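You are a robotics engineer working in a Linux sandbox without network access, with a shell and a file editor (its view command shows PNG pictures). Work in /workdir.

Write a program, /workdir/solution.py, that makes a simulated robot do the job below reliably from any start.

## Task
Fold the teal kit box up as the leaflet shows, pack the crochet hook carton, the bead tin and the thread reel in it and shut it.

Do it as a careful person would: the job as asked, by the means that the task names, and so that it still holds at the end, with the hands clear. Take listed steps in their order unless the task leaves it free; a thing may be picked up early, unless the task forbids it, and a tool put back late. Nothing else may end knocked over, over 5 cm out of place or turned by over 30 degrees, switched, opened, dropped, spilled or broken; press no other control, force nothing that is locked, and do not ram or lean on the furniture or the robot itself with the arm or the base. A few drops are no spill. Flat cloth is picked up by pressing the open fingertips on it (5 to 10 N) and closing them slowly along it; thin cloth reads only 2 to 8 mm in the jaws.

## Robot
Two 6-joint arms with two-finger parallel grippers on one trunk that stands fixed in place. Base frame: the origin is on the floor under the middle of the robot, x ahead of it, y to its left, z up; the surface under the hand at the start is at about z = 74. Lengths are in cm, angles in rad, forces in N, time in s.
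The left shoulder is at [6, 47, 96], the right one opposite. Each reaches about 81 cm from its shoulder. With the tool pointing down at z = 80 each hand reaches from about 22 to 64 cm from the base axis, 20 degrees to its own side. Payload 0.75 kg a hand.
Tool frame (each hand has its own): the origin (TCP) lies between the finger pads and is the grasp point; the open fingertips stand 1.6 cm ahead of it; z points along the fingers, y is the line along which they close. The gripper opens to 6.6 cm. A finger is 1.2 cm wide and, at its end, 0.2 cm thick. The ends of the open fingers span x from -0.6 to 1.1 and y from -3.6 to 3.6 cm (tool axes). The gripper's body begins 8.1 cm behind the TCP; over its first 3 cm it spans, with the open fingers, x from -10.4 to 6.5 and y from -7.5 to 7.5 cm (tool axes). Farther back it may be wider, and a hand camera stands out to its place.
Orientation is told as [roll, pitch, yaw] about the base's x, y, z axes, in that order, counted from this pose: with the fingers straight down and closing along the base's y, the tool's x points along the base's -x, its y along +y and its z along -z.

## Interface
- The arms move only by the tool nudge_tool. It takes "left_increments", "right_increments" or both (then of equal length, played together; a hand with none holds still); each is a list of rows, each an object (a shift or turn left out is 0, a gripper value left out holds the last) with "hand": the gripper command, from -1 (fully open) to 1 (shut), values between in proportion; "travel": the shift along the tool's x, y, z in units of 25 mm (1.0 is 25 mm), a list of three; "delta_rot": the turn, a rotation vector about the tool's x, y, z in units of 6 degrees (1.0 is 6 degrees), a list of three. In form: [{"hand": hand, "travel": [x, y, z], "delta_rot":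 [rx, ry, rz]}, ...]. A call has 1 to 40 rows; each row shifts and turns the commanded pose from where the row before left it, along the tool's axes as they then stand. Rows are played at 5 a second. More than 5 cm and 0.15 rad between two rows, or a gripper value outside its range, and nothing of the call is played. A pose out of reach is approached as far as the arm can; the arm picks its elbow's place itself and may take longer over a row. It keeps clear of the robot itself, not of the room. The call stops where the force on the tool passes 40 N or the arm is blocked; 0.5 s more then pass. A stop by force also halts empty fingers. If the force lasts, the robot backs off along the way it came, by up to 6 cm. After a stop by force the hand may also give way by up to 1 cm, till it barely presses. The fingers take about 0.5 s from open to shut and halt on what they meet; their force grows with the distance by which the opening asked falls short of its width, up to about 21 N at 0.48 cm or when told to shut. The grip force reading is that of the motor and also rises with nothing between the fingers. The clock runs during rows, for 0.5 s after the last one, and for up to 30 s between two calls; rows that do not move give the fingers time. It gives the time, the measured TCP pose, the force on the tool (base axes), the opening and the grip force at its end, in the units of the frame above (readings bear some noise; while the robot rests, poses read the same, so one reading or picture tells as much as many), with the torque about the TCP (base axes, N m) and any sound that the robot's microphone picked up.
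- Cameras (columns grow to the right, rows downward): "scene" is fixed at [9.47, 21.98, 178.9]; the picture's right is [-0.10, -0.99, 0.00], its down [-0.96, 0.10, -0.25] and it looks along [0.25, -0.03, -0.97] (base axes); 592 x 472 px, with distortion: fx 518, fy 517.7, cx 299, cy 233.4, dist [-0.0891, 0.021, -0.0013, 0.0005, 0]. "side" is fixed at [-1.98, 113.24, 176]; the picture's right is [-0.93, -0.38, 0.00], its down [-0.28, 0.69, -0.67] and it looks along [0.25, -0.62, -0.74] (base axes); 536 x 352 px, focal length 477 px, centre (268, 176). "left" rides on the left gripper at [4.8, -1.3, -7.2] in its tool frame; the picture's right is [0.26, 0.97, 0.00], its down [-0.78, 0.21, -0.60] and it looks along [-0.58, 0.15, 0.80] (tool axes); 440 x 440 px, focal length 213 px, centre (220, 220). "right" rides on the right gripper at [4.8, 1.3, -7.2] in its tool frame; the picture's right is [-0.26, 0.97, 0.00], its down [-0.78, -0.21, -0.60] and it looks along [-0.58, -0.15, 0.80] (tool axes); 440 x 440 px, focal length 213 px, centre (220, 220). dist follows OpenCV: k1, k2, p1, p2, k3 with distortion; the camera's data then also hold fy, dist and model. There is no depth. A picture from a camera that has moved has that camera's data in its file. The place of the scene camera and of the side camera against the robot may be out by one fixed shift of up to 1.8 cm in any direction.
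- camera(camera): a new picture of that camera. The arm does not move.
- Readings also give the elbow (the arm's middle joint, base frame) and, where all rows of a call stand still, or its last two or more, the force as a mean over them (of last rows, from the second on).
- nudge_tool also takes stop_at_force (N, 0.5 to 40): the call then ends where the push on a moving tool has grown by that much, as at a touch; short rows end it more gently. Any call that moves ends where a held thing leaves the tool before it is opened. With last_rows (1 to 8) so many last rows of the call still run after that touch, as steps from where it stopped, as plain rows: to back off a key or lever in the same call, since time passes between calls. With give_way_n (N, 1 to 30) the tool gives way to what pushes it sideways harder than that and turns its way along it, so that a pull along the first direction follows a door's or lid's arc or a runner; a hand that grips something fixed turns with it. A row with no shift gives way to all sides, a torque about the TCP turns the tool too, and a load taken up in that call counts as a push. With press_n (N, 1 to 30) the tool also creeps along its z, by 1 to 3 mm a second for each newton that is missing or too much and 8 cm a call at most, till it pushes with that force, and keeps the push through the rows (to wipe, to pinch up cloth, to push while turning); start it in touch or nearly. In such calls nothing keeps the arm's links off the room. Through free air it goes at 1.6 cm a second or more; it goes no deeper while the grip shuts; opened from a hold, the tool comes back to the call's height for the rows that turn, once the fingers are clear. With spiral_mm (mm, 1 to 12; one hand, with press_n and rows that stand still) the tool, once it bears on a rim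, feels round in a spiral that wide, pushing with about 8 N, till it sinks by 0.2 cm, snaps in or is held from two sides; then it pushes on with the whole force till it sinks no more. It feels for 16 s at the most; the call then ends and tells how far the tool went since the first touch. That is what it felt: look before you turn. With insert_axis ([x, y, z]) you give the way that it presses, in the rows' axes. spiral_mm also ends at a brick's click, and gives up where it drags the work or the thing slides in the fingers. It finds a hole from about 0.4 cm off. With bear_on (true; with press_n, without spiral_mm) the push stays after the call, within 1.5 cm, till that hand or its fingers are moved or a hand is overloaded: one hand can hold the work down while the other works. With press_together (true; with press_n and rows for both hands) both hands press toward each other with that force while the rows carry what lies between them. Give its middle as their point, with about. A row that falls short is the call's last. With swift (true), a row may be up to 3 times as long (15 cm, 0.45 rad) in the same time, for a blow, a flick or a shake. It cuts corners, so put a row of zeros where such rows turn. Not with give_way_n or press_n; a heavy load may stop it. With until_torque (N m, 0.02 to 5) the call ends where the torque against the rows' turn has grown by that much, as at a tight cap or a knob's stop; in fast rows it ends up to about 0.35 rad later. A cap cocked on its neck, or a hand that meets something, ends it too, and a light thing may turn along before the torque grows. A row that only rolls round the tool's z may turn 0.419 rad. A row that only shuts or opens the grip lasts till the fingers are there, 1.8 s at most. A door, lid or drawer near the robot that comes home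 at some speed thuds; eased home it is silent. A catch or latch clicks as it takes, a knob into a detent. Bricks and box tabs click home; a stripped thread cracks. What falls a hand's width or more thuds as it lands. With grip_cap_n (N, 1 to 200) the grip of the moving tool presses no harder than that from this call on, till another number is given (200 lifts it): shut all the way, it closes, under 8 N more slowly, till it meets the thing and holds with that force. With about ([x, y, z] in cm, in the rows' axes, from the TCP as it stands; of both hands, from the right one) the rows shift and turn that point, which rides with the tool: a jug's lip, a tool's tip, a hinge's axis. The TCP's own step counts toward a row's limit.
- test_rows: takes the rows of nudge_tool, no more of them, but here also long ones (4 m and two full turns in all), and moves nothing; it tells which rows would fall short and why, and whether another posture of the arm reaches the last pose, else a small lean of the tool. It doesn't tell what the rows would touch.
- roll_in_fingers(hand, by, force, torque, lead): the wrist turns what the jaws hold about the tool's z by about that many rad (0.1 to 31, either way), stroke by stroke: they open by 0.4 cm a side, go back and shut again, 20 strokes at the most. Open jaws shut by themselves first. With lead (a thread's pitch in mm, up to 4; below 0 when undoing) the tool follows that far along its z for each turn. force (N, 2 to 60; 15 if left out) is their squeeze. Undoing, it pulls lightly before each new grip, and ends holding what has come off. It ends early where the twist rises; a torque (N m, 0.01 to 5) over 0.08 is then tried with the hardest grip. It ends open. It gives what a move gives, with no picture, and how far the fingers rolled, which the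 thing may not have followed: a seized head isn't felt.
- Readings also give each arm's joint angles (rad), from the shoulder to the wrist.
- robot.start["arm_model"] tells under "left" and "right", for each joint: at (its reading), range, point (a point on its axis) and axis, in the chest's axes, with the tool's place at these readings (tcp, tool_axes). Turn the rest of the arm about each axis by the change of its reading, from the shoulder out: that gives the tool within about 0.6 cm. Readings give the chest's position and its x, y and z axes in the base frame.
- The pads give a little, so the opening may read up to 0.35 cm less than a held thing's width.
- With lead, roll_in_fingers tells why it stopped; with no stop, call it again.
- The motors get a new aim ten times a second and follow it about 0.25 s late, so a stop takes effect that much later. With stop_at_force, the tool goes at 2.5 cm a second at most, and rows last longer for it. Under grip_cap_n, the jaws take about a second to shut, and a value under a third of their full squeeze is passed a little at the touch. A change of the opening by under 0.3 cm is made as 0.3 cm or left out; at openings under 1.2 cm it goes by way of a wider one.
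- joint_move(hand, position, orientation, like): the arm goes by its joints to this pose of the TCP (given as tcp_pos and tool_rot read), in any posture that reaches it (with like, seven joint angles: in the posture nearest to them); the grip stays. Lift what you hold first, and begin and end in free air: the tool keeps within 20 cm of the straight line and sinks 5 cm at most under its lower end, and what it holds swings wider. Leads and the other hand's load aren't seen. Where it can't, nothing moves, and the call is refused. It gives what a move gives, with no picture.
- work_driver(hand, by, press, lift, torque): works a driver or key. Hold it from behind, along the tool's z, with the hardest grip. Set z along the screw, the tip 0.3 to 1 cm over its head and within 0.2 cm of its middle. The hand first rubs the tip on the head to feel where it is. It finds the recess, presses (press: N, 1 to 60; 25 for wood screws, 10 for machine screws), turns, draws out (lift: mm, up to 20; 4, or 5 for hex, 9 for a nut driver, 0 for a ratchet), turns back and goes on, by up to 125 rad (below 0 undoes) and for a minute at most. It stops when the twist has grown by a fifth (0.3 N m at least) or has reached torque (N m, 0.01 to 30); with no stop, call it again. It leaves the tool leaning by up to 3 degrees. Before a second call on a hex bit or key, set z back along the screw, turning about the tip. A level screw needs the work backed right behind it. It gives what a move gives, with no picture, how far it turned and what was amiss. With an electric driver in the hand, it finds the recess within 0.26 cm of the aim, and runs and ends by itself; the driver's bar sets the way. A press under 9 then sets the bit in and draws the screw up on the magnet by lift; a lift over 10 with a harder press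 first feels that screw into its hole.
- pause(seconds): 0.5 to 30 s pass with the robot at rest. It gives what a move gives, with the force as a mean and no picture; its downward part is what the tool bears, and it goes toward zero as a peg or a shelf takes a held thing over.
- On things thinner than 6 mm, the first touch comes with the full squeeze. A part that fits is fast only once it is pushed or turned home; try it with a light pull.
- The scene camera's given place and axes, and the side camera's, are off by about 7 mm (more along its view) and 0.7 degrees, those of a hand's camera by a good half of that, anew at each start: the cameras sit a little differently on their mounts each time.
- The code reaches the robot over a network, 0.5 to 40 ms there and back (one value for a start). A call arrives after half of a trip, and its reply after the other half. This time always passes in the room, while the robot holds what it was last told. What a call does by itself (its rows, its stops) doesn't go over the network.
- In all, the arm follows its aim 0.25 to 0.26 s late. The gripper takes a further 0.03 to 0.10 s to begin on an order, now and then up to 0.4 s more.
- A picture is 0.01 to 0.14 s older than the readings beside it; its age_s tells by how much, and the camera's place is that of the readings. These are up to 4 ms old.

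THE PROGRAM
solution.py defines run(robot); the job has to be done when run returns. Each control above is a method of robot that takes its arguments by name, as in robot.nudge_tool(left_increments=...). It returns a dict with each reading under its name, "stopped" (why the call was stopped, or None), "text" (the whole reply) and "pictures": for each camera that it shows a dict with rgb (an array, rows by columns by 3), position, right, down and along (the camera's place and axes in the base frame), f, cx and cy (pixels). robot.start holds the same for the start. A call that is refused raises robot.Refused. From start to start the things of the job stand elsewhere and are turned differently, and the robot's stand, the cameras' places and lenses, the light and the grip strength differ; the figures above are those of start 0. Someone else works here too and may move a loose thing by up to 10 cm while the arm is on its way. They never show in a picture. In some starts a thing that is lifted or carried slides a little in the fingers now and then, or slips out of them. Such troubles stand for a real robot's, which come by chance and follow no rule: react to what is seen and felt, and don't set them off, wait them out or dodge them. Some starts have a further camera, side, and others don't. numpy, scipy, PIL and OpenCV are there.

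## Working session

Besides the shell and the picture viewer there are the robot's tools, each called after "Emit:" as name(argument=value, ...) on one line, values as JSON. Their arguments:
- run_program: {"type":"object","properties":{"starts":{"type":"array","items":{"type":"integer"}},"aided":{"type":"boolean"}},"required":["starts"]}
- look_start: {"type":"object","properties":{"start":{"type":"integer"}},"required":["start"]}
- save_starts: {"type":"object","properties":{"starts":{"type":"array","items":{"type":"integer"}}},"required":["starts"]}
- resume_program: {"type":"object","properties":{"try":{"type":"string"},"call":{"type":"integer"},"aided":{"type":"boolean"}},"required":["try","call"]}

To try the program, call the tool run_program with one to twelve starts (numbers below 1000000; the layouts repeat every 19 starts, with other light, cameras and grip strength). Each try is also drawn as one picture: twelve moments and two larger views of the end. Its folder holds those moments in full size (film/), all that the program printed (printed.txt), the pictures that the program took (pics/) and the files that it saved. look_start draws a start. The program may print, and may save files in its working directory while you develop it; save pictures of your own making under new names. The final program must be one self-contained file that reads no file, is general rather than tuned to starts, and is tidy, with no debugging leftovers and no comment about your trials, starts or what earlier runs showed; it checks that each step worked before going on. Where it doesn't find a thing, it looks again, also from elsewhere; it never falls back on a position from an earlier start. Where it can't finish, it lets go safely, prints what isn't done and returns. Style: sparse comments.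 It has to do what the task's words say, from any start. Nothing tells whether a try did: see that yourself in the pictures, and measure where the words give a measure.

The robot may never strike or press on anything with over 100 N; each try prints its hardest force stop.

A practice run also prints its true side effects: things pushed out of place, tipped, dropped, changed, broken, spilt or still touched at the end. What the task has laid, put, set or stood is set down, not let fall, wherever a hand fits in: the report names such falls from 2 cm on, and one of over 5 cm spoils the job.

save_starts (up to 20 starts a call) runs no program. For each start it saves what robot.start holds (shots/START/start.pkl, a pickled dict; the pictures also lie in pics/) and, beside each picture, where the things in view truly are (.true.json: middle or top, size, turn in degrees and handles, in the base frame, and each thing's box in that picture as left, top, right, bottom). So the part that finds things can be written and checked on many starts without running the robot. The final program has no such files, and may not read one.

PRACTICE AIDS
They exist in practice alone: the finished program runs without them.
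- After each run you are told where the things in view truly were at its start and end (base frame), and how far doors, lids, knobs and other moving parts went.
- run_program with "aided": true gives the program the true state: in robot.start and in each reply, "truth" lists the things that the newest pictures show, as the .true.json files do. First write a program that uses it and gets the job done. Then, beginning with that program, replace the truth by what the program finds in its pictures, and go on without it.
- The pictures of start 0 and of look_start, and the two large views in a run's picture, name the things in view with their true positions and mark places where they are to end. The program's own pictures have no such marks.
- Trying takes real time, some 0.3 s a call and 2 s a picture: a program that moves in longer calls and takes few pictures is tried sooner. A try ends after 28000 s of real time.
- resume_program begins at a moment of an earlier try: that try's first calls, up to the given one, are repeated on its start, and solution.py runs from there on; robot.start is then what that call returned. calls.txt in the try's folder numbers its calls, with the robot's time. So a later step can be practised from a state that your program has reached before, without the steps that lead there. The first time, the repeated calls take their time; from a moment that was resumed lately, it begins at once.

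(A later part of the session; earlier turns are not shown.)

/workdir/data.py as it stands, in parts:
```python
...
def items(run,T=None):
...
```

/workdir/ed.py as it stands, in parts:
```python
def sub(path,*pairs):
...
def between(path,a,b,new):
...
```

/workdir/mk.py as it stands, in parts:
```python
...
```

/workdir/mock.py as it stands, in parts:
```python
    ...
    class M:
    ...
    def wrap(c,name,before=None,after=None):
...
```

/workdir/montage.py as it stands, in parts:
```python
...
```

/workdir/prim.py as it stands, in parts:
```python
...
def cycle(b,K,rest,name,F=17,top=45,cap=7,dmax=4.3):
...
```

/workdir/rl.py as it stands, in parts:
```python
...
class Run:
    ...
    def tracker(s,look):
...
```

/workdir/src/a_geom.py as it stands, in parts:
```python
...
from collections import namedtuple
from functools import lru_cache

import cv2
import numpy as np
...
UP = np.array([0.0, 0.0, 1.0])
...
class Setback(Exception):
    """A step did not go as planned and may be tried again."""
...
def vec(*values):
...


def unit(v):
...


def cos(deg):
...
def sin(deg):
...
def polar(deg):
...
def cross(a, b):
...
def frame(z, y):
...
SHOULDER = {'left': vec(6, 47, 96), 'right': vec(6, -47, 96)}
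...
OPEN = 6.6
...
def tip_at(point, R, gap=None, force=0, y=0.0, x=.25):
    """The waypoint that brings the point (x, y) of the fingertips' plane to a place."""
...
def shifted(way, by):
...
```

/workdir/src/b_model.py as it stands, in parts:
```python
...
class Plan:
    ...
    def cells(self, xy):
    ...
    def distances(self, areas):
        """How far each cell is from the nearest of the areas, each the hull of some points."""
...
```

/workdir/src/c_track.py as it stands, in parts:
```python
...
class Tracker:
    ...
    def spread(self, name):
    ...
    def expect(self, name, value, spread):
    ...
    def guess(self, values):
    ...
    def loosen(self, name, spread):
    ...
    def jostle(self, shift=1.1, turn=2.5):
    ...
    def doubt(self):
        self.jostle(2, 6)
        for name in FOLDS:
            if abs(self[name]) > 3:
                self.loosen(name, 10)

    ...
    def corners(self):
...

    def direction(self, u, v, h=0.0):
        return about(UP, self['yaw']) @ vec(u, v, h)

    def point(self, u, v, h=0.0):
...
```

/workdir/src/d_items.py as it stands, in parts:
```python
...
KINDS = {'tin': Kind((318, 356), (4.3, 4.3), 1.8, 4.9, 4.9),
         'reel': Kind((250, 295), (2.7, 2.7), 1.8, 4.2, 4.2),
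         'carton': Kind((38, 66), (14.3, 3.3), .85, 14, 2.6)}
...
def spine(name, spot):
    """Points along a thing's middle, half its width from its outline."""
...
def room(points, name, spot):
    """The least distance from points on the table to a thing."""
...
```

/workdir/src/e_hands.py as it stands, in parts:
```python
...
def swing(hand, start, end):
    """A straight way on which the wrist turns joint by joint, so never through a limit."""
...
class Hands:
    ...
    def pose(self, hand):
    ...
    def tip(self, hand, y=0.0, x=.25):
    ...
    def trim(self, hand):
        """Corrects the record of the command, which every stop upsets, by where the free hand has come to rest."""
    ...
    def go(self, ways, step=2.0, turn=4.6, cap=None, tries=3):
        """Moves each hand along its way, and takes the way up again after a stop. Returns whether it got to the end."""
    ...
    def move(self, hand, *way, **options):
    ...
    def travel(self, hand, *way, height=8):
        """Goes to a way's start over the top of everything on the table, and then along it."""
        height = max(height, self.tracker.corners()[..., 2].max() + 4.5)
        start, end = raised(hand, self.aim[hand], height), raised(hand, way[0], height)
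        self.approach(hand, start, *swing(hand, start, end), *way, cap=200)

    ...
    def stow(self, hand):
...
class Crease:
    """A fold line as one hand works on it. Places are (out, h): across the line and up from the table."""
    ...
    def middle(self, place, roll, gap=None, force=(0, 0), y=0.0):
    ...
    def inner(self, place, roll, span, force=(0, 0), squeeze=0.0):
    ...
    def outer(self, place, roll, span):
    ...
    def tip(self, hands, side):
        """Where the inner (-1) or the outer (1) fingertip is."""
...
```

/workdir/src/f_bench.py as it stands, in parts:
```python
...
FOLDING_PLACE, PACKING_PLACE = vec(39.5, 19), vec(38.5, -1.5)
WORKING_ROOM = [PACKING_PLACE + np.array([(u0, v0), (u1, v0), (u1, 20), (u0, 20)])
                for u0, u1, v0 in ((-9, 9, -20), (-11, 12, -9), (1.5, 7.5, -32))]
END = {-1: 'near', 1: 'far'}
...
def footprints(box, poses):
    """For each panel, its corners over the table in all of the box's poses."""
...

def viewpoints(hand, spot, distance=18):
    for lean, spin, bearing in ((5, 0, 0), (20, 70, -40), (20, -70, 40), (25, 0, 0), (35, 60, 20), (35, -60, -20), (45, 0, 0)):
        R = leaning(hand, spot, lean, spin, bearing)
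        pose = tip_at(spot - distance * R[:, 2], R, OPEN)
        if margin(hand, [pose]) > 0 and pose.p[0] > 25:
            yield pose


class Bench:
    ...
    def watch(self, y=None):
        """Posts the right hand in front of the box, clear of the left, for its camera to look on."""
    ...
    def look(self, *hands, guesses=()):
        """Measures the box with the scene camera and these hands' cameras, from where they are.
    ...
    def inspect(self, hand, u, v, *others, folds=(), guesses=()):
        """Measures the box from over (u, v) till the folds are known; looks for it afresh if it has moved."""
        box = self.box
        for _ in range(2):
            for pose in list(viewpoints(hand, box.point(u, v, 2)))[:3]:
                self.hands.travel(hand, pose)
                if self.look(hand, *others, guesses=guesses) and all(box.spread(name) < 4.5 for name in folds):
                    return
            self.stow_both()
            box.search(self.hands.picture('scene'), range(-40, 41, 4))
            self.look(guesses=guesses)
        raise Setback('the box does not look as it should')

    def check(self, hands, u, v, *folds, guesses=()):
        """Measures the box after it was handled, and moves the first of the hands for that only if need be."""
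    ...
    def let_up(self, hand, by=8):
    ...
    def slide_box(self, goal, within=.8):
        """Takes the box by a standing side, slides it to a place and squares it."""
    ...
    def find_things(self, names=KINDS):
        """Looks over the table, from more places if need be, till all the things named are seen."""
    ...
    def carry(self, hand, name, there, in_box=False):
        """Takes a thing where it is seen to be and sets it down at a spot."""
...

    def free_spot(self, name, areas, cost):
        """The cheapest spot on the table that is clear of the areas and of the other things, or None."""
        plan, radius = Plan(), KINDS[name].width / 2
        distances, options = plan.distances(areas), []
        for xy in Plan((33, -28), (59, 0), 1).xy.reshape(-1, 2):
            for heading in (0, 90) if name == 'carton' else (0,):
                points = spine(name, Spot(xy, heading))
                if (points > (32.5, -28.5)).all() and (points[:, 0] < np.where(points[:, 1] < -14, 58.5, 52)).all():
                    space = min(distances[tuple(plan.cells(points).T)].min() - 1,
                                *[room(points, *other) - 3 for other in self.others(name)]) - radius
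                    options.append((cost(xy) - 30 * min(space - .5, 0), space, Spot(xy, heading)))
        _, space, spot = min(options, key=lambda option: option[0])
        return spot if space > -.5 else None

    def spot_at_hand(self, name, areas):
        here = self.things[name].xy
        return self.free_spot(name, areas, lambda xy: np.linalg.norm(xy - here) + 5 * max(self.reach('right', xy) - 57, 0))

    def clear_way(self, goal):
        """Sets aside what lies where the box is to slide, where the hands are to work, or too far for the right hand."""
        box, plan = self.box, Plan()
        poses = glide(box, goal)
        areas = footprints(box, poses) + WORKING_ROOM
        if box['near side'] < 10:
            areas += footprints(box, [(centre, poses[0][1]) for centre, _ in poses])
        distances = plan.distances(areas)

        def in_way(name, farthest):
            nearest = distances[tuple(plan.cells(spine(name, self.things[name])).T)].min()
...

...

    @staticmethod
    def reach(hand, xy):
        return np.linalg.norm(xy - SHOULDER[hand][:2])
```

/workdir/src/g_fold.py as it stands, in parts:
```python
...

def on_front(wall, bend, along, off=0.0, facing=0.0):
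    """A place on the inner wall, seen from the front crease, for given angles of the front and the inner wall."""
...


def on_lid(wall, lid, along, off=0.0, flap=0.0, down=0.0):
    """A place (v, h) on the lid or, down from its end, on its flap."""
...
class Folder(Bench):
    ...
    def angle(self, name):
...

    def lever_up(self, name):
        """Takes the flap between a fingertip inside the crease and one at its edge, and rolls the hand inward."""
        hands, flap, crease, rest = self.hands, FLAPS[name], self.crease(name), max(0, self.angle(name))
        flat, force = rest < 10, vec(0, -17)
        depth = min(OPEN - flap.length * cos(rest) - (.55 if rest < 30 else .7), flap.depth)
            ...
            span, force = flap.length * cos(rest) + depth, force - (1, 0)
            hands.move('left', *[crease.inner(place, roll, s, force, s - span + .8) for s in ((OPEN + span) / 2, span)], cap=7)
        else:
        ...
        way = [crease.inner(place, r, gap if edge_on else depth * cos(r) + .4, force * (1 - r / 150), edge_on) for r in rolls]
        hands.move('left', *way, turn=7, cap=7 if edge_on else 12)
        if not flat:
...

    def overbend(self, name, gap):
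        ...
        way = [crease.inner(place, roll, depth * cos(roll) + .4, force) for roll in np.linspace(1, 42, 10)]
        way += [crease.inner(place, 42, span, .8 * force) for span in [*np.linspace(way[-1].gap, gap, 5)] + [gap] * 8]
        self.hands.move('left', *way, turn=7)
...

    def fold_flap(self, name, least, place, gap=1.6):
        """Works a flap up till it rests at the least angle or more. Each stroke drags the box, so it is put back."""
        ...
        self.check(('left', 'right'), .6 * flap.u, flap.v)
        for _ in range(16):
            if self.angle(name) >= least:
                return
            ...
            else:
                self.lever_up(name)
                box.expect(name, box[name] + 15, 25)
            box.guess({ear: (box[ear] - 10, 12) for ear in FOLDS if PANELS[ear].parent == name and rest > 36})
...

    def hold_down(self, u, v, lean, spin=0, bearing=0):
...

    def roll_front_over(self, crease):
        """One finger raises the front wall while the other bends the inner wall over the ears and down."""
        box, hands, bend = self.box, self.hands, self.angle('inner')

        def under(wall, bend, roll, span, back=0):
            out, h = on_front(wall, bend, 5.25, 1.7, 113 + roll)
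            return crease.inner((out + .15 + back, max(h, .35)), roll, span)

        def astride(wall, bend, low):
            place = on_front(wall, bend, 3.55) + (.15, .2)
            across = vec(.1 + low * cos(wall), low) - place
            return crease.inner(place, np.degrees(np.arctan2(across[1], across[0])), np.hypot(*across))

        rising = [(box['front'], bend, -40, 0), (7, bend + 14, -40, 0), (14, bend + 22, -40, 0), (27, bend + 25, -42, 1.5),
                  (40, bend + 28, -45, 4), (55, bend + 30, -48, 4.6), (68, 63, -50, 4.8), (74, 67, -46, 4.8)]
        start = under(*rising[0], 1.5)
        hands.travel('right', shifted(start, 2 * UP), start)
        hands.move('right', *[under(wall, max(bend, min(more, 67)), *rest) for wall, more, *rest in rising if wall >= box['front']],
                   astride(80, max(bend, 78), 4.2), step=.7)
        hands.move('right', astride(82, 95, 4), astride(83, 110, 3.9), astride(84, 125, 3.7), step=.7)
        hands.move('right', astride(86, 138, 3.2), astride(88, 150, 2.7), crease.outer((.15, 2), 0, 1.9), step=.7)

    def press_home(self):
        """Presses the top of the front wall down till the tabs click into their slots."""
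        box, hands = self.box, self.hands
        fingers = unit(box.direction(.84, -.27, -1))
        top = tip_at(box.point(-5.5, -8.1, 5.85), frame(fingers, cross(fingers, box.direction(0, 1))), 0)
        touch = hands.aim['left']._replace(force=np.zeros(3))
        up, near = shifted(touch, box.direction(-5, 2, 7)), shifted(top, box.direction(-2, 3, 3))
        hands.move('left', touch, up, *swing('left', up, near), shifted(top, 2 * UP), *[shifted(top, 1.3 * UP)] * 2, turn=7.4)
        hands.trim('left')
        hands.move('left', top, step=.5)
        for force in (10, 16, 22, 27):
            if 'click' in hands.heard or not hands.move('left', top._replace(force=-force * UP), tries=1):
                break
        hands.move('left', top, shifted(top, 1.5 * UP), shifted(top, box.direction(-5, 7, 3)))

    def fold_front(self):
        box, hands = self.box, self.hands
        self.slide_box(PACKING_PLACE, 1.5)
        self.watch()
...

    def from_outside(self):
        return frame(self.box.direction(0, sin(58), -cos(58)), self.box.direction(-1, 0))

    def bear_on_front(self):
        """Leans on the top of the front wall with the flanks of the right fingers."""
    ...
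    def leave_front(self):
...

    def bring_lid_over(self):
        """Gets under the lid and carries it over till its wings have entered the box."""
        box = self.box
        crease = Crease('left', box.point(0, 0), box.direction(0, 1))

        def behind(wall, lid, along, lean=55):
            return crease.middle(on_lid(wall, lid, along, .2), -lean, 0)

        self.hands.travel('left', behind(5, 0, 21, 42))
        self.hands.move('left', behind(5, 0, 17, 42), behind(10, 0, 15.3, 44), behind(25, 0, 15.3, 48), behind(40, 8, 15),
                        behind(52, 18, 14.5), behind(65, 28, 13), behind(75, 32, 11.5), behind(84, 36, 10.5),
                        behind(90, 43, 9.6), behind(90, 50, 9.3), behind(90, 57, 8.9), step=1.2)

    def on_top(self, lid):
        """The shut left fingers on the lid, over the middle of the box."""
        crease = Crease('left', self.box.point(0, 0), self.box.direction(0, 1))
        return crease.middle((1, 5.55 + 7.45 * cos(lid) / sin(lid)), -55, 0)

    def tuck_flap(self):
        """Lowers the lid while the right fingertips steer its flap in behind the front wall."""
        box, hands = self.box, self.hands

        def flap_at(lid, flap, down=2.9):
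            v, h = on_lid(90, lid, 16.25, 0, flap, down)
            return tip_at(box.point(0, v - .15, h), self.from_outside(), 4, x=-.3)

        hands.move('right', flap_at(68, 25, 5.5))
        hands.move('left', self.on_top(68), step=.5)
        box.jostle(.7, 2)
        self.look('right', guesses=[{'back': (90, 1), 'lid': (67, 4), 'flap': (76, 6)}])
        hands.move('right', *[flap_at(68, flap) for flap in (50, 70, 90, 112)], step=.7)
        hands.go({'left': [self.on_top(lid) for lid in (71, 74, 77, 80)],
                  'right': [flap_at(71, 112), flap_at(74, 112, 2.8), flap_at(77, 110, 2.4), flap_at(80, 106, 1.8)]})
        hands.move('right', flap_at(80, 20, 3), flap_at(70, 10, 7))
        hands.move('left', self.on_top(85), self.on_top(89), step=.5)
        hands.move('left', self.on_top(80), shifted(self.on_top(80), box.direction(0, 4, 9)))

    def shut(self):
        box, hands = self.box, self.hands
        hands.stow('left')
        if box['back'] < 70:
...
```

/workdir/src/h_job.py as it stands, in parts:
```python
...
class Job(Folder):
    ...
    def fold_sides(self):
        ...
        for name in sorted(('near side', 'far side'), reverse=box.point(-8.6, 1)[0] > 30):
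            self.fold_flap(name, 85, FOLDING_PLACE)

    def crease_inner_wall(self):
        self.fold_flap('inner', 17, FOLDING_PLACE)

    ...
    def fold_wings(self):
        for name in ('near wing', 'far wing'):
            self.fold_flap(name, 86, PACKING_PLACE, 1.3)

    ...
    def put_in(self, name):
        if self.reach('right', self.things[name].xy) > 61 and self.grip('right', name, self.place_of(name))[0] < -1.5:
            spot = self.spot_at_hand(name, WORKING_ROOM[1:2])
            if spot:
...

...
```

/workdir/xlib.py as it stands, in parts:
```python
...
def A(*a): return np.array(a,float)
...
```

```bash
cd /workdir && awk '$1>=567' runs/052_start0/trace.txt | grep -v "MISS" | sed 's/fw=9. t=9. iw=8.//; s/ n[a-z]*=[-0-9]*//g; s/ f[fbs]e*=[-0-9]*//g' | cut -c1-170 | head -42; python3 - <<'E'
import pickle
L=pickle.load(open('/workdir/runs/052_start0/log.pkl','rb'))
last=None
for e in L:
    for t in e.get('truth') or []:
        if 'leaflet' in t['name'] and t['centre']!=last: last=t['centre']; print(e['n'],e['tag'],last)
E
```

```text
567   .   L3 (-11.04 45.72 22.47) g6.60/0 F[8, -1, 0]  l=42 fl=83 box [39.2, -1.1, 74.1] -1.0 t0
568   .   R3 (-0.65 -34.93 15.99) g6.60/0 F[-9, 2, 3]  l=42 fl=83 box [39.2, -1.1, 74.1] -1.0 t0
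568 bear_on_front
569   . travel  R18 (0.28 -7.18 7.62) g4.00/0 F[-9, -7, 5]  bw=48 fw=90 box [39.2, -1.1, 74.1] -1.0 t0
570   . bear_on_front  R8 (0.31 -6.79 5.85) g3.98/0 F[-2, -12, 26]  bw=48 fw=90 box [39.2, -1.1, 74.1] -1.0 t0
571   . travel  L12 (-1.34 15.91 19.58) g6.60/0 F[2, -1, 4]  l=42 fl=83 fw=90 box [39.2, -1.1, 74.1] -1.0 t0
573   SEE sl q0.10 0.05 3 (38.9 -1.1 -2) d(0.42 -0.21 -1.0) bw 49~1[48] l 38~1[42] fl 85~1[83] 
573 bring_lid_over
574   . travel  L19 (0.24 34.73 2.15) g0.00/16 F[-7, 1, 5]  bw=48 fw=90 box [39.2, -1.1, 74.1] -1.0 t0
575   . bring_lid_over  L40 (1.07 3.14 14.39) g0.00/16 F[-3, 12, 13]  l=54 fl=83 fw=89 box [39.7, -3.9, 74.1] -10.0 t0
576   . bring_lid_over  L3 (0.93 1.30 12.31) g0.00/16 F[-8, 18, 18]  l=53 fl=82 fw=88 box [39.4, -6.8, 74.1] -11.0 t0
577   .   L4 (1.25 1.01 12.32) g0.00/16 F[-11, 20, 24]  l=53 fl=82 fw=87 box [39.6, -7.0, 74.1] -13.0 t0
578   .   R8 (0.19 -11.06 7.19) g4.00/0 F[9, 6, -9]  bw=65 l=54 box [39.1, -9.0, 74.1] -13.0 t0
578 tuck_flap
579   . tuck_flap  R2 (0.00 -12.59 10.75) g4.00/0 F[10, 6, -8]  bw=65 l=54 fl=82 fw=87 box [39.0, -9.0, 74.1] -13.0 t0
580   . tuck_flap  L2 (0.45 0.88 9.07) g0.00/15 F[1, 1, 6]  bw=65 l=54 fl=82 fw=87 box [39.0, -9.3, 74.1] -13.0 t0
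582   BLIND sr q0.32 0.31 65 (38.9 -1.1 -2) d(0.62 7.99 11.0) l 67~4[54] fl 76~6[82] 
582   BLIND sr q0.27 0.26 108 (38.9 -1.1 -2) d(0.62 7.99 11.0) fw 90~10[90] t 93~10[95] iw 87~10[85] bw 90~10[65] l 67~11[54] fl 76~12[82] ns 91~10[90] nw 88~10[86] nfe 9
583   . tuck_flap  R11 (0.01 -7.19 7.94) g4.00/0 F[-8, -8, 5]  bw=65 l=53 fl=82 fw=87 box [39.0, -9.3, 74.1] -13.0 t0
584   . tuck_flap  L4 (0.15 1.11 6.76) g0.00/15 F[-6, 8, 6] R4 (0.05 -7.91 5.92) g4.00/0 F[3, 3, 2]  bw=61 l=53 box [39.1, -10.7, 74.1] -10.0 t0
585   . tuck_flap  R5 (-0.04 -14.34 11.53) g4.00/0 F[9, 5, -8]  bw=62 l=53 fl=82 box [39.1, -10.7, 74.1] -10.0 t0
586   . tuck_flap  L4 (0.21 1.02 5.97) g0.00/16 F[-2, 3, 5]  bw=62 l=55 fl=82 box [39.1, -11.0, 74.1] -10.0 t0
587   . tuck_flap  L6 (-0.11 5.15 15.72) g0.00/16 F[10, -8, -6]  l=42 fl=82 fw=87 box [39.0, -11.0, 74.1] -10.0 t0
588   . travel  L18 (-11.78 45.45 22.32) g6.60/0 F[9, -3, 0]  l=42 fl=82 fw=87 box [39.0, -11.0, 74.1] -10.0 t0
589   . travel  R9 (0.06 -35.13 15.68) g6.60/0 F[-1, 1, -6]  fl=82 box [39.0, -11.0, 74.1] -10.0 t0
591   BLIND sr q0.22 0.01 55 (38.9 -1.1 -2) d(0.62 9.69 8.0) fw 90~10[90] t 93~10[95] iw 87~10[85] bw 88~2[62] l 80~16[42] fl 85~5[82] ns 91~10[90] nw 88~10[86] nfe 90~10
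591   BLIND sr q0.22 0.00 25 (38.9 -1.1 -2) d(0.62 9.69 8.0) fw 90~10[90] t 93~10[95] iw 87~10[85] bw 40~20[62] l 25~20[42] fl 80~5[82] ns 91~10[90] nw 88~10[86] nfe 90~1
591   BLIND sr q0.22 0.01 30 (38.9 -1.1 -2) d(0.62 9.69 8.0) fw 90~14[90] t 93~14[95] iw 87~14[85] bw 88~10[62] l 80~19[42] fl 85~11[82] ns 91~14[90] nw 88~14[86] nfe 90~
591   BLIND sr q0.22 0.01 14 (38.9 -1.1 -2) d(0.62 9.69 8.0) fw 90~17[90] t 93~17[95] iw 87~17[85] bw 40~22[62] l 25~22[42] fl 80~11[82] ns 91~17[90] nw 88~17[86] nfe 90~
592   . travel  R19 (-0.67 -5.11 19.79) g6.60/0 F[3, 3, 4] t=95 iw=85 bw=48 l=42 fl=82 fw=87 box [39.0, -11.0, 74.1] -10.0 t0
594   BLIND sr q0.48 0.28 51 (38.9 -1.1 -2) d(0.62 9.69 8.0) fw 90~17[90] t 93~17[95] iw 87~17[85] bw 88~2[48] l 80~16[42] fl 85~5[82] ns 91~17[90] nw 88~17[86] nfe 90~17
594   BLIND sr q0.44 0.25 131 (38.9 -1.1 -2) d(0.62 9.69 8.0) fw 90~17[90] t 93~17[95] iw 87~17[85] bw 40~20[48] l 25~20[42] fl 80~5[82] ns 91~17[90] nw 88~17[86] nfe 90~
594   BLIND sr q0.26 0.09 55 (38.9 -1.1 -2) d(0.62 9.69 8.0) fw 90~20[90] t 93~20[95] iw 87~20[85] bw 88~10[48] l 80~19[42] fl 85~11[82] ns 91~20[90] nw 88~20[86] nfe 90~
594   BLIND sr q0.46 0.20 58 (38.9 -1.1 -2) d(0.62 9.69 8.0) fw 90~22[90] t 93~22[95] iw 87~22[85] bw 40~22[48] l 25~22[42] fl 80~11[82] ns 91~22[90] nw 88~22[86] nfe 90~
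595   . travel  R21 (-5.98 -5.67 18.78) g6.60/0 F[2, 3, 6]  bw=48 l=42 fl=82 fw=87 box [39.0, -11.0, 74.1] -10.0 t0
597   BLIND sr q0.35 0.10 42 (38.9 -1.1 -2) d(0.62 9.69 8.0) fw 90~22[90] t 93~22[95] iw 87~22[85] bw 88~2[48] l 80~16[42] fl 85~5[82] ns 91~22[90] nw 88~22[86] nfe 90~22
597   BLIND sr q0.22 0.05 36 (38.9 -1.1 -2) d(0.62 9.69 8.0) fw 90~22[90] t 93~22[95] iw 87~22[85] bw 40~20[48] l 25~20[42] fl 80~5[82] ns 91~22[90] nw 88~22[86] nfe 90~2
597   BLIND sr q0.29 0.10 44 (38.9 -1.1 -2) d(0.62 9.69 8.0) fw 90~25[90] t 93~25[95] iw 87~25[85] bw 88~10[48] l 80~19[42] fl 85~11[82] ns 91~25[90] nw 88~25[86] nfe 90~
597   BLIND sr q0.24 0.03 38 (38.9 -1.1 -2) d(0.62 9.69 8.0) fw 90~26[90] t 93~26[95] iw 87~26[85] bw 40~22[48] l 25~22[42] fl 80~11[82] ns 91~26[90] nw 88~26[86] nfe 90~
598   . travel  R36 (0.28 -10.25 18.90) g6.60/0 F[1, 2, 5]  l=42 fl=82 fw=87 box [39.0, -11.0, 74.1] -10.0 t0
600   BLIND sr q0.36 0.17 76 (38.9 -1.1 -2) d(0.62 9.69 8.0) fw 90~26[90] t 93~26[95] iw 87~26[85] bw 88~2[48] l 80~16[42] fl 85~5[82] ns 91~26[90] nw 88~26[86] nfe 90~26
600   BLIND sr q0.28 0.04 38 (38.9 -1.1 -2) d(0.62 9.69 8.0) fw 90~26[90] t 93~26[95] iw 87~26[85] bw 40~20[48] l 25~20[42] fl 80~5[82] ns 91~26[90] nw 88~26[86] nfe 90~2
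0  [64.5, 41.1, 87.3]
366 travel [65.0, 41.2, 87.3]
367 lever_up [65.1, 41.3, 87.3]
382 lever_up [65.3, 41.3, 87.3]
393 travel [65.4, 41.3, 87.3]
394 lever_up [65.5, 41.4, 87.3]
```

```bash
cd /workdir && awk '$1>=356 && $1<=372' runs/052_start0/trace.txt | sed 's/fw=9. t=9. iw=8.//; s/ n[a-z]*=[-0-9]*//g; s/ f[fbs]e*=[-0-9]*//g' | cut -c1-150; python3 - <<'E'
import json,glob
for s in range(19):
    f=sorted(glob.glob(f'/workdir/shots/{s}/pics/*.true.json')) or sorted(glob.glob(f'/workdir/shots/{s}/*.true.json'))
    for g in f:
        d=json.load(open(g)); d=d if isinstance(d,list) else d.get('things',d)
        t=[t for t in d if 'leaflet' in t['name']]
        if t: print(s,{k:v for k,v in t[0].items() if k in('centre','size','yaw')},end='; '); break
E
ls runs/052_start0/pics | sed -n '1,400p' | grep png | awk -F_ '$1>=355 && $1<=395' | tr '\n' ' '
```

```text
356   . travel  L13 (-8.07 23.55 6.23) g6.60/0 F[2, -1, 5] t=95 fw=1 box [38.9, -1.1, 74.1] -4.0 t0
357   . overbend  L11 (-7.95 23.41 0.20) g6.60/0 F[0, -1, 16] t=95 fw=1 box [38.9, -1.1, 74.1] -4.0 t0
358   . overbend  L23 (-4.44 23.53 0.63) g1.04/0 F[-12, 3, 25] t=95 bw=-1 fw=1 box [39.7, -1.2, 74.1] -4.0 t0
359   . overbend  L15 (-7.53 23.35 7.35) g6.60/0 F[-1, 1, -8] t=95 fw=1 box [40.1, -1.2, 74.1] -4.0 t0
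362   SEE slr q0.02 0.00 4 (40.0 -1.1 -3) d(0.54 -0.11 1.1) nw 88~1[89] nbe 89~2[91] 
365   SEE slr q0.02 0.00 2 (40.0 -1.1 -3) d(0.60 -0.13 1.1) nbe 89~2[91] 
365 slide_box [38.5, -1.5] 2.6
365 lever_up far wing
366   . travel  L11 (10.29 23.53 1.35) g6.60/0 F[2, -1, 4] fw=1 box [40.1, -1.2, 74.1] -4.0 t0
367   . lever_up  L7 (10.22 23.54 0.19) g6.50/0 F[4, -1, 22] fw=1 box [40.1, -1.2, 74.1] -4.0 t0
368   . lever_up  L1 (10.15 23.55 0.13) g6.60/0 F[13, -5, 8] fw=1 box [40.1, -1.2, 74.1] -4.0 t0
369   . lever_up  L1 (10.14 23.55 0.13) g6.60/0 F[8, -4, 6] fw=1 box [40.1, -1.2, 74.1] -4.0 t0
370   . lever_up  L1 (10.11 23.54 0.12) g6.53/0 F[15, -5, 8] fw=1 box [40.1, -1.2, 74.1] -4.0 t0
371   . lever_up  L1 (10.13 23.54 0.14) g6.55/0 F[15, -5, 8] fw=1 box [40.1, -1.2, 74.1] -4.0 t0
372   . lever_up  L1 (10.13 23.56 0.19) g6.54/0 F[14, -6, 9] fw=1 box [40.1, -1.2, 74.1] -4.0 t0
0 {'centre': [64.5, 41.1, 87.3], 'size': [42.0, 19.3, 26.5], 'yaw': -90.0}; 355_left.png 356_right.png 358_scene.png 359_left.png 360_right.png 368_scene.png 369_left.png 370_right.png 379_scene.png 380_left.png 381_right.png 383_scene.png 384_left.png 385_right.png 390_scene.png 391_left.png 392_right.png 393_scene.png 394_left.png 395_right.png 
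```

```bash
cd /workdir && python3 - <<'E'
import json,glob,pickle
for s in range(19):
    got=None;box=None
    for g in glob.glob(f'/workdir/shots/{s}/**/*.true.json',recursive=True):
        d=json.load(open(g)); d=d if isinstance(d,list) else d.get('things',d)
        for t in d:
            if 'leaflet' in t['name']: got=t
            if t['name']=='teal kit box': box=t
    if not got:
        for f in glob.glob(f'/workdir/runs/05[12]_start{s}/log.pkl'):
            for e in pickle.load(open(f,'rb')):
                for t in e.get('truth') or []:
                    if 'leaflet' in t['name'] and not got: got=t
    print(s,box and box['centre'][:2],got and (got['centre'][:2],got['size'],got['yaw']))
E
python3 montage.py v/m.png 5 0.5 $(for s in 1 3 13 14 17 18 6 12 15 0; do ls shots/$s/pics/*scene.png | head -1; done) 2>&1 | tail -1
```

```text
0 [35.4, 33.7] ([64.5, 41.1], [42.0, 19.3, 26.5], -90.0)
1 [35.8, 16.9] ([75.5, 19.2], [42.0, 19.3, 26.5], -83.0)
2 [46.5, 6.9] ([74.1, 0.0], [42.0, 19.3, 26.5], -90.0)
3 [38.4, 22.2] ([74.9, 23.1], [42.0, 19.3, 26.5], -94.0)
4 [43.5, 23.8] ([75.8, 27.8], [42.0, 19.3, 26.5], -107.0)
5 [46.8, 6.6] None
6 [38.8, 19.3] ([76.2, 29.0], [42.0, 19.3, 26.5], -97.0)
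7 [45.0, 18.6] None
8 [44.6, 20.3] ([69.8, 29.1], [42.0, 19.3, 26.5], -86.0)
9 [43.1, 23.8] ([70.7, 14.4], [42.0, 19.3, 26.5], -89.0)
10 [47.3, 21.6] None
11 [47.6, 15.3] ([74.8, 23.0], [42.0, 19.3, 26.5], -82.0)
12 [40.7, 21.8] ([71.0, 12.2], [42.0, 19.3, 26.5], -93.0)
13 [36.1, 18.3] None
14 [34.4, 15.1] ([71.8, 17.2], [42.0, 19.3, 26.5], -92.0)
15 [43.2, 16.1] None
16 [47.1, 24.0] ([76.0, 22.9], [42.0, 19.3, 26.5], -106.0)
17 [32.4, 20.2] None
18 [39.8, 16.4] None
```

```bash
cd /workdir && cat mock.py; cat ed.py
```

```text
"""Kinematic dry run of solution.py: perfect arms, folds follow a script. python3 mock.py START.."""
import sys,runpy,pickle,numpy as np,data
from scipy.spatial import cKDTree
from dry import hull,BODY
from xlib import R_of,rpy_of,rv2R,A,SH
S={-d['run']:d for d in data.shots() if d['cam']=='scene'}
for k in map(int,sys.argv[1:]):
    g=runpy.run_path('solution.py')['run'].__globals__; s=S[k]['s']; T=S[k]['T']
    g['friction_band']=lambda q:(np.zeros(6),np.zeros(6)); g['wind_up']=lambda *a:np.zeros(6)
    class M:
        class Refused(Exception): pass
        def __init__(m):
            m.start=dict(S[k]['r']); m.p={a:(np.array(m.start[a+'_tcp_pos']),R_of(m.start[a+'_tool_rot'])) for a in SH}; m.g={a:6.6 for a in SH}; m.t=0; m.block=0; m.times={}
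        def nudge_tool(m,left_increments=None,right_increments=None,**kw):
            rows={'left':left_increments,'right':right_increments}; n=max(len(v or []) for v in rows.values()); dm=zm=99; xm=-99
            assert not(left_increments and right_increments) or len(left_increments)==len(right_increments)
            for i in range(n):
                for a,v in rows.items():
                    if not v: continue
                    r=v[i]; p,R=m.p[a]; m.p[a]=(p+R@A(*r['travel'])*2.5,R@rv2R(A(*r['delta_rot'])*np.radians(6)))
                    if 'hand' in r: m.g[a]=max((1-r['hand'])*3.3,m.block)
                H={a:hull(a,*m.p[a],m.g[a]) for a in SH}
                if np.linalg.norm(m.p['left'][0]-m.p['right'][0])<40: dm=min(dm,cKDTree(H['left']).query(H['right'],distance_upper_bound=8)[0].min())
                zm=min(zm,min((BODY[a]@m.p[a][1].T+m.p[a][0])[:,2].min() for a in SH)-74)
                h=H['left']; h=h[np.abs(h[:,1]-s['y']-7)<23]
                if len(h): xm=max(xm,(h[:,0]-.27*(h[:,2]-74)).max()-LEAF)
            m.t+=n*.2+.5; sp=g['SPY']
            if dm<3.3: print('[%d %s clear %.1f]'%(sp.n,sp.tag,dm),end='')
            if zm<.6: print('[%d %s low %.1f]'%(sp.n,sp.tag,zm),end='')
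            if xm>0: print('[%d %s leaflet %.1f]'%(sp.n,sp.tag,xm),end='')
            r=dict(stopped=None,text='time_s',heard='')
            for a in SH: r.update({a+'_tcp_pos':list(m.p[a][0]),a+'_tool_rot':list(rpy_of(m.p[a][1])),a+'_finger_gap':m.g[a],a+'_gripper_force':0,a+'_elbow':[10,0,130],a+'_contact_force':[0,0,0]})
            return r
        def camera(m,camera): return dict(pictures={camera:S[k]['r']['pictures'][camera]},text='')
        def pause(m,seconds): return m.nudge_tool([{'travel':[0,0,0],'delta_rot':[0,0,0]}])
    LEAF=max(55,(np.vstack([p.outline for p in g['PANELS'].values()])@rv2R([0,0,np.radians(s['yaw'])])[:2,:2].T)[:,0].max()+s['x']+2)
    m=M(); Tr=g['Tracker']; B=g['Bench']; F=g['Folder']
    def search(t,*a):
        for n in ('x','y','yaw'): t.expect(n,s[n],.1)
    def observe(t,*a):
        for n in g['FOLDS']: t.expect(n,86 if 'ear' in n and t[n]==65 else 92 if n=='lid' and t[n]==80 else t[n],.1)
        return True
    g['Hands'].trim=lambda *a:0
    Tr.search=search; Tr.observe=observe; Tr.fit_fingertips=lambda *a:0
    def note(b,p,names=g['KINDS'],*a):
        for n,mm in (('tin','bead tin'),('reel','thread reel'),('carton','crochet hook carton')): b.things.setdefault(n,g['Spot'](A(*T[mm]['centre'][:2]),T[mm]['yaw']))
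        return set(names)
    B.note_things=note
    def wrap(c,name,before=None,after=None):
        f=getattr(c,name)
        def w(self,*a,**kw):
            before and before(self,*a); r=f(self,*a,**kw); after and after(self,*a); return r
        setattr(c,name,w)
    wrap(B,'carry',lambda b,h,n,*a:setattr(m,'block',g['KINDS'][n].width-.1),lambda b,*a:setattr(m,'block',0))
    wrap(F,'lever_up',after=lambda b,n:b.box.expect(n,b.box[n]+(8 if b.box[n]<25 else 25),1))
    wrap(F,'overbend',after=lambda b,n,*a:b.box.expect(n,78,1))
    F.skim=lambda b,c,p,r,f:-1.3
    oldgrips=g['grips']
    def grips(h,n,a,b,r):
        o=oldgrips(h,n,a,b,r); print('%s%s(%.0f %.0f)>(%.0f %.0f)s%.1ft%.0f '%(h[0],n[0],*a.xy,*b.xy,o[0],np.degrees(np.arccos(-o[1][2,2]))),end='') if b.xy[1]<-8 or h=='left' or o[0]<-.6 else 0; return o
    g['grips']=grips
    wrap(F,'press_home',after=lambda b,*a:setattr(b.hands,'heard','click'))
    wrap(g['Job'],'attempt',after=lambda b,st:m.times.update({st.__name__:round(m.t)}))
    print('== start',k); g['run'](m)
def sub(path,*pairs):
    path='/workdir/src/'+path+'.py' if '.' not in path else path; s=open(path).read()
    for a,b in pairs:
        assert s.count(a)==1,(path,a[:60],s.count(a))
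        s=s.replace(a,b)
    open(path,'w').write(s)
def between(path,a,b,new):
    path='/workdir/src/'+path+'.py' if '.' not in path else path; s=open(path).read(); i=s.index(a); j=s.index(b,i) if b else len(s)
    open(path,'w').write(s[:i]+new+s[j:])
```

```bash
cd /workdir && python3 - <<'E'
from ed import sub,between
sub('g_fold',
("""    def lever_up(self, name):
""","""    def lever_up(self, name, press, pinch):
"""),
("flat, force = rest < 10, vec(0, -17)","flat, force = rest < 10, vec(0, -press)"),
("for s in ((OPEN + span) / 2, span)], cap=7)","for s in ((OPEN + span) / 2, span)], cap=pinch)"),
("hands.move('left', *way, turn=7, cap=7 if edge_on else 12)","hands.move('left', *way, turn=7, cap=pinch if edge_on else 12)"),
("+ [gap] * 8]","+ [gap] * 22]"),
("        for _ in range(16):\n            if self.angle(name) >= least:","        for _ in range(16):\n            if self.angle(name) >= least:"),
("                self.lever_up(name)\n","                self.lever_up(name, *(next(EFFORTS) if rest < 10 else (17, 7)))\n"),
("def on_front(wall","EFFORTS = cycle(((23, 10), (17, 7), (23, 7), (27, 12), (20, 5)))\n\n\ndef on_front(wall"),
)
sub('a_geom',("from functools import lru_cache\n","from functools import lru_cache\nfrom itertools import cycle\n"))
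between('g_fold',"    def roll_front_over(self, crease):","    def from_outside(self):",'''    def roll_front_over(self, crease):
        """One finger raises the front wall while the other bends the inner wall over the ears and down."""
        hands, front, bend = self.hands, self.box['front'], self.angle('inner')

        def under(wall, more, roll, span, back=0):
            out, h = on_front(wall, max(bend, min(more, 67)), 5.25, 1.7, 113 + roll)
            return crease.inner((out + .15 + back, max(h, .35)), roll, span)

        def astride(wall, more, low):
            place = on_front(wall, more, 3.55) + (.15, .2)
            across = vec(.1 + low * cos(wall), low) - place
            return crease.inner(place, np.degrees(np.arctan2(across[1], across[0])), np.hypot(*across))

        if front < 15:
            rising = [(front, bend, -40, 0), (7, bend + 14, -40, 0), (14, bend + 22, -40, 0), (27, bend + 25, -42, 1.5),
                      (40, bend + 28, -45, 4), (55, bend + 30, -48, 4.6), (68, 63, -50, 4.8), (74, 67, -46, 4.8)]
            start = under(*rising[0], 1.5)
            way = [under(*stage) for stage in rising if stage[0] >= front] + [astride(80, 78, 4.2), astride(82, 95, 4)]
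        else:
            start = crease.outer((5.4 * cos(front) + 1.7, 2.7 * sin(front)), -55, OPEN)
            way = [crease.outer(min(4.2, 3.2 / sin(wall)) * polar(wall) + (.15, 0), -55, OPEN) for wall in np.linspace(front, 84, 6)]
        hands.travel('right', shifted(start, 2 * UP), start)
        hands.move('right', *way, astride(83, 110, 3.9), astride(84, 125, 3.7), astride(86, 138, 3.2), astride(88, 150, 2.7),
                   crease.outer((.15, 2), 0, 1.9), step=.7)
        hands.move('right', *[crease.outer((.1, 2), 0, span) for span in (1.4, .9, .6, .6)])
        hands.move('right', *[hands.aim['right']._replace(gap=0)] * 3, cap=12)

    def press_home(self):
        """Presses on top of the pinched wall, easing the pinch now and then, till the tabs click into their slots."""
        box, hands = self.box, self.hands
        fingers = unit(box.direction(.66, -.27, -1))
        top = tip_at(box.point(-6.1, -8.3, 5.85), frame(fingers, cross(fingers, cross(UP, fingers))), 0)
        touch, before = hands.aim['left']._replace(force=np.zeros(3)), hands.pose('right')
        up, near = shifted(touch, box.direction(-5, 2, 7)), shifted(top, box.direction(-2, 3, 3))
        hands.move('left', touch, up, *swing('left', up, near), *[shifted(top, 2 * UP)] * 2, turn=7.4)
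        hands.trim('left')
        after = hands.pose('right')
        top = top._replace(p=after.p + after.R @ before.R.T @ (top.p - before.p))
        hands.move('left', shifted(top, UP), top, step=.5)
        for force in (14, 19, 24):
            hands.move('left', top._replace(force=-force * UP), tries=1)
            for gap in (1.4, 0):
                if 'click' not in hands.heard:
                    hands.move('right', *[hands.aim['right']._replace(gap=gap)] * 4, cap=12)
            if 'click' in hands.heard:
                break
        hands.move('left', top, shifted(top, 1.5 * UP), shifted(top, box.direction(-4, 7, 4)))

    def fold_front(self):
        box, hands = self.box, self.hands
        self.slide_box(PACKING_PLACE, 1.5)
        self.watch()
        self.hold_down(-2, 6, 30, 180, -38)
        box.loosen('inner', 3)
        self.check(('right',), 0, -12)
        crease, hands.heard = Crease('right', box.point(4.5, -8.45), box.direction(0, -1)), ''
        self.roll_front_over(crease)
        if .4 < hands.gap('right') < .9:
            self.press_home()
        free = crease.outer((.4, crease.tip(hands, 1)[1]), 0, OPEN)
        hands.move('right', free, free, free, crease.outer((1, 9), 0, OPEN), step=1, cap=200)
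        if 'left' in hands.pressing:
            self.let_up('left')
        hands.stow('left')
        self.watch()
        walls = [END[end] + part for end in END for part in (' side', ' front ear')]
        locked = {'front': (90, 1), 'top': (93, 1), 'inner': (87, 1), **{name: (90, 1) for name in walls}}
        sprung = {'front': (55, 25), 'top': (35, 15), 'inner': (75, 25), **{name: (88, 5) for name in walls}}
        self.check(('right',), 0, -5, 'front', guesses=[locked if 'click' in hands.heard else sprung])
        if box['front'] < 82 or self.angle('inner') < 160:
            raise Setback('the inner wall has not locked')
        box.guess(locked)

''')
between('g_fold',"    def bring_lid_over(self):",None,'''    def bring_lid_over(self):
        """Carries the lid over from behind. Returns whether its wings have entered the box."""
        box, hands = self.box, self.hands
        crease = Crease('left', box.point(0, 0), box.direction(0, 1))

        def behind(wall, lid, along, lean=55):
            return crease.middle(on_lid(wall, lid, along, .2), -lean, 0)

        if box['lid'] < 25:
            hands.travel('left', behind(5, 0, 21, 42))
            hands.move('left', behind(5, 0, 17, 42), behind(10, 0, 15.3, 44), behind(25, 0, 15.3, 48), behind(40, 8, 15),
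                       behind(52, 18, 14.5), behind(65, 28, 13), behind(75, 32, 11.5), behind(84, 36, 10.5),
                       behind(90, 43, 9.6), *[behind(90, 50, 9.3)] * 2, step=1.2)
        else:
            # a lid that is bent already must not be pushed before the wall stands
            way = [behind(wall, 0, -.7) for wall in np.linspace(box['back'], 90, 6)]
            hands.travel('left', shifted(way[0], box.direction(0, 9, 2)))
            hands.move('left', shifted(way[0], box.direction(0, 2)), *way, step=1)
            hands.move('left', *[crease.outer((8.6, 4.2), -roll, span) for roll, span in ((55, 3), (55, OPEN), (47, OPEN), (39, OPEN))], step=.5)
            hands.move('left', *[crease.inner(on_lid(90, 60, 6, .2), -39, span) for span in (5, 3, 1, 0)], behind(90, 58, 7))
        if np.linalg.norm(hands.pose('left').p - hands.aim['left'].p) > 1.1:
            return False
        return hands.move('left', self.on_top(56), self.on_top(58), step=.7, tries=1)

    def on_top(self, lid):
        """The shut left fingers on the lid, over the middle of the box."""
        crease = Crease('left', self.box.point(0, 0), self.box.direction(0, 1))
        return crease.middle((1, 5.55 + 7.45 * cos(lid) / sin(lid)), -55, 0)

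    def tuck_flap(self):
        """Lowers the lid while the right fingertips steer its flap in behind the front wall."""
        box, hands = self.box, self.hands

        def beside(lid, out, below):
            v, h = on_lid(90, lid, 16.25 + out, -below)
            return tip_at(box.point(0, v - .15, h), self.from_outside(), 4, x=-.3)

        hands.move('right', beside(65, 6, 5), beside(65, 5, 3.2))
        hands.move('left', self.on_top(65), step=.5)
        box.jostle(.7, 2)
        if not self.look('right', guesses=[{'back': (90, 2), 'lid': (65, 5), 'flap': (78, 6)}]) or box['back'] < 80:
            return
        hands.move('right', beside(65, 2, 3.2), beside(65, -1.5, 2.9), step=.7)
        stages = ((69, -1.5, 2.8), (72, -1.35, 2.7), (75, -1.1, 2.45), (78, -.8, 2.05), (80, -.5, 1.7))
        hands.go({'left': [self.on_top(stage[0]) for stage in stages], 'right': [beside(*stage) for stage in stages]})
        hands.move('right', beside(80, 2.8, 1), beside(70, 7, 1.2))
        hands.move('left', self.on_top(85), self.on_top(89), step=.5)

    def shut(self):
        box, hands = self.box, self.hands
        hands.stow('left')
        if box['back'] < 80:
            self.bear_on_front()
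            box.jostle()
            self.inspect('left', 0, 15)
            entered = self.bring_lid_over()
            self.leave_front()
        else:
            hands.travel('right', tip_at(box.point(0, -14, 8), self.from_outside(), 4))
            hands.travel('left', self.on_top(min(box['lid'], 63) - 10))
            entered = hands.move('left', self.on_top(60), step=.5)
        if entered:
            self.tuck_flap()
        hands.move('left', *[shifted(hands.aim['left'], box.direction(0, v, h)) for v, h in ((0, 1.5), (4, 10), (12, 12))])
        hands.stow('left')
        self.watch()
        self.check(('right',), 0, -4, 'lid', guesses=[{'back': (88, 2), 'lid': (80, 16), 'flap': (85, 5)},
                                                     {'back': (45, 15), 'lid': (30, 15), 'flap': (80, 5)}])
        if box['back'] + box['lid'] < 173:
            raise Setback('the lid does not stay shut')
''')
sub('h_job',("""        for name in ('near wing', 'far wing'):
            self.fold_flap(name, 86, PACKING_PLACE, 1.3)""","""        for name in ('far wing', 'near wing'):
            self.fold_flap(name, 89.5, PACKING_PLACE, 1.4)"""),("self.fold_flap('inner', 17,","self.fold_flap('inner', 20.5,"),("self.fold_flap(name, 85,","self.fold_flap(name, 86,"),
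("spot = self.spot_at_hand(name, WORKING_ROOM[1:2])","spot = self.spot_at_hand(name, WORKING_ROOM[1:2], self.others(name))"))
sub('c_track',("""            if abs(self[name]) > 3:
                self.loosen(name, 10)""","""            if abs(self[name]) > 3:
                self.expect(name, self[name], max(self.spread(name), 10))"""))
sub('f_bench',("list(viewpoints(hand, box.point(u, v, 2)))[:3]","list(viewpoints(hand, box.point(u, v, 2), max(18, box.height() + 3)))[:3]"),
("def viewpoints(hand, spot, distance=18):","def viewpoints(hand, spot, distance):"),
("""    def free_spot(self, name, areas, cost):
        \"\"\"The cheapest spot on the table that is clear of the areas and of the other things, or None.\"\"\"""","""    def free_spot(self, name, areas, others, cost):
        \"\"\"The cheapest spot on the table that is clear of the areas and of the other things, or None.\"\"\""""),
("for other in self.others(name)]) - radius","for other in others], 9) - radius"),
("""    def spot_at_hand(self, name, areas):
        here = self.things[name].xy
        return self.free_spot(name, areas, lambda""","""    def spot_at_hand(self, name, areas, others):
        here = self.things[name].xy
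        return self.free_spot(name, areas, others, lambda"""))
between('f_bench',"        def in_way(name, farthest):","    @staticmethod\n    def reach",'''        def claims(name):
            return [(other, spot) for other, spot in wanted.items() if other != name and spot]

        def in_way(name, farthest):
            points = spine(name, self.things[name])
            space = min([distances[tuple(plan.cells(points).T)].min() - .3] + [room(points, *claim) - 3 for claim in claims(name)])
            return space < KINDS[name].width / 2 or self.reach('right', self.things[name].xy) > farthest

        self.find_things()
        for name in ('carton', 'tin', 'reel') * 4:
            others = self.others(name) + claims(name)
            if self.reach('right', self.things[name].xy) > 66.5:
                spot = self.free_spot(name, footprints(box, poses[:1]), others,
                                      lambda xy: max(self.reach(hand, xy) for hand in SHOULDER))
                if spot:
                    self.carry('left', name, spot)
            spot = in_way(name, 61) and self.spot_at_hand(name, areas, others)
            if spot:
                self.carry('right', name, spot)
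                wanted.pop(name, None)
            elif not wanted and in_way(name, 66.5):
                wanted[name] = self.spot_at_hand(name, areas, [])
        if any(in_way(name, 66.5) for name in KINDS):
            raise Setback('there is no room to set the things aside')

''')
sub('f_bench',("        distances = plan.distances(areas)\n\n        def claims","        distances, wanted = plan.distances(areas), {}\n\n        def claims"))
sub('c_track',("    def direction(self, u, v, h=0.0):","    def height(self):\n        return self.corners()[..., 2].max()\n\n    def direction(self, u, v, h=0.0):"))
sub('e_hands',("self.tracker.corners()[..., 2].max() + 4.5","self.tracker.height() + 4.5"))
sub('mock.py',("b.things.setdefault(n,g['Spot'](A(*T[mm]['centre'][:2]),T[mm]['yaw']))","b.things.setdefault(n,g['Spot'](A(*T[mm]['centre'][:2])+JIT[n],T[mm]['yaw']))"),
("    m=M(); Tr","    import os; rs=np.random.RandomState(k+100*int(os.environ.get('SEED',0))); JIT={n:rs.uniform(-1,1,2)*float(os.environ.get('JIT',0)) for n in ('tin','reel','carton')}\n    m=M(); Tr"),
("after=lambda b,n:b.box.expect(n,b.box[n]+","after=lambda b,n,*a:b.box.expect(n,b.box[n]+"),
("    wrap(F,'press_home',after","    wrap(F,'roll_front_over',lambda *a:setattr(m,'block',.55),lambda *a:setattr(m,'block',0))\n    wrap(F,'press_home',after"),
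("after=lambda b,n,*a:b.box.expect(n,78,1))","after=lambda b,n,*a:b.box.expect(n,85,1))"),
("92 if n=='lid' and t[n]==80 else","92 if n=='lid' and t[n]==80 else"))
E
./mk.py net=1 && timeout 550 python3 mock.py 0 5 2 2>&1 | cut -c1-400 | tail -30; rm -f log.pkl marks.pkl trace.txt looks.pkl
```

```text
1851 lines
== start 0
rc(38 -12)>(51 -19)s0.0t0 rt(30 -0)>(33 -26)s0.1t0 lr(53 10)>(33 -1)s0.0t10 rr(33 -1)>(58 -24)s0.0t10 0@0 1@34 2@73 3@151 4@162 5@165 6@196 7@222 8@238 9@321 10@355 11@372 12@416 calls 440 5s


== start 5
rc(41 -34)>(50 -22)s0.1t0 rt(34 -22)>(34 -26)s0.1t0 0@0 1@37 2@56 3@132 4@143 5@146 6@177 7@203 8@219 9@302 10@336 11@353 12@397 calls 421 4s


== start 2
rc(49 -27)>(51 -22)s0.1t0 rt(43 -17)>(36 -26)s0.1t0 rr(60 -14)>(58 -24)s-0.1t20 0@0 1@36 2@64 3@140 4@151 5@154 6@185 7@211 8@227 9@310 10@344 11@361 12@405 calls 429 4s
```

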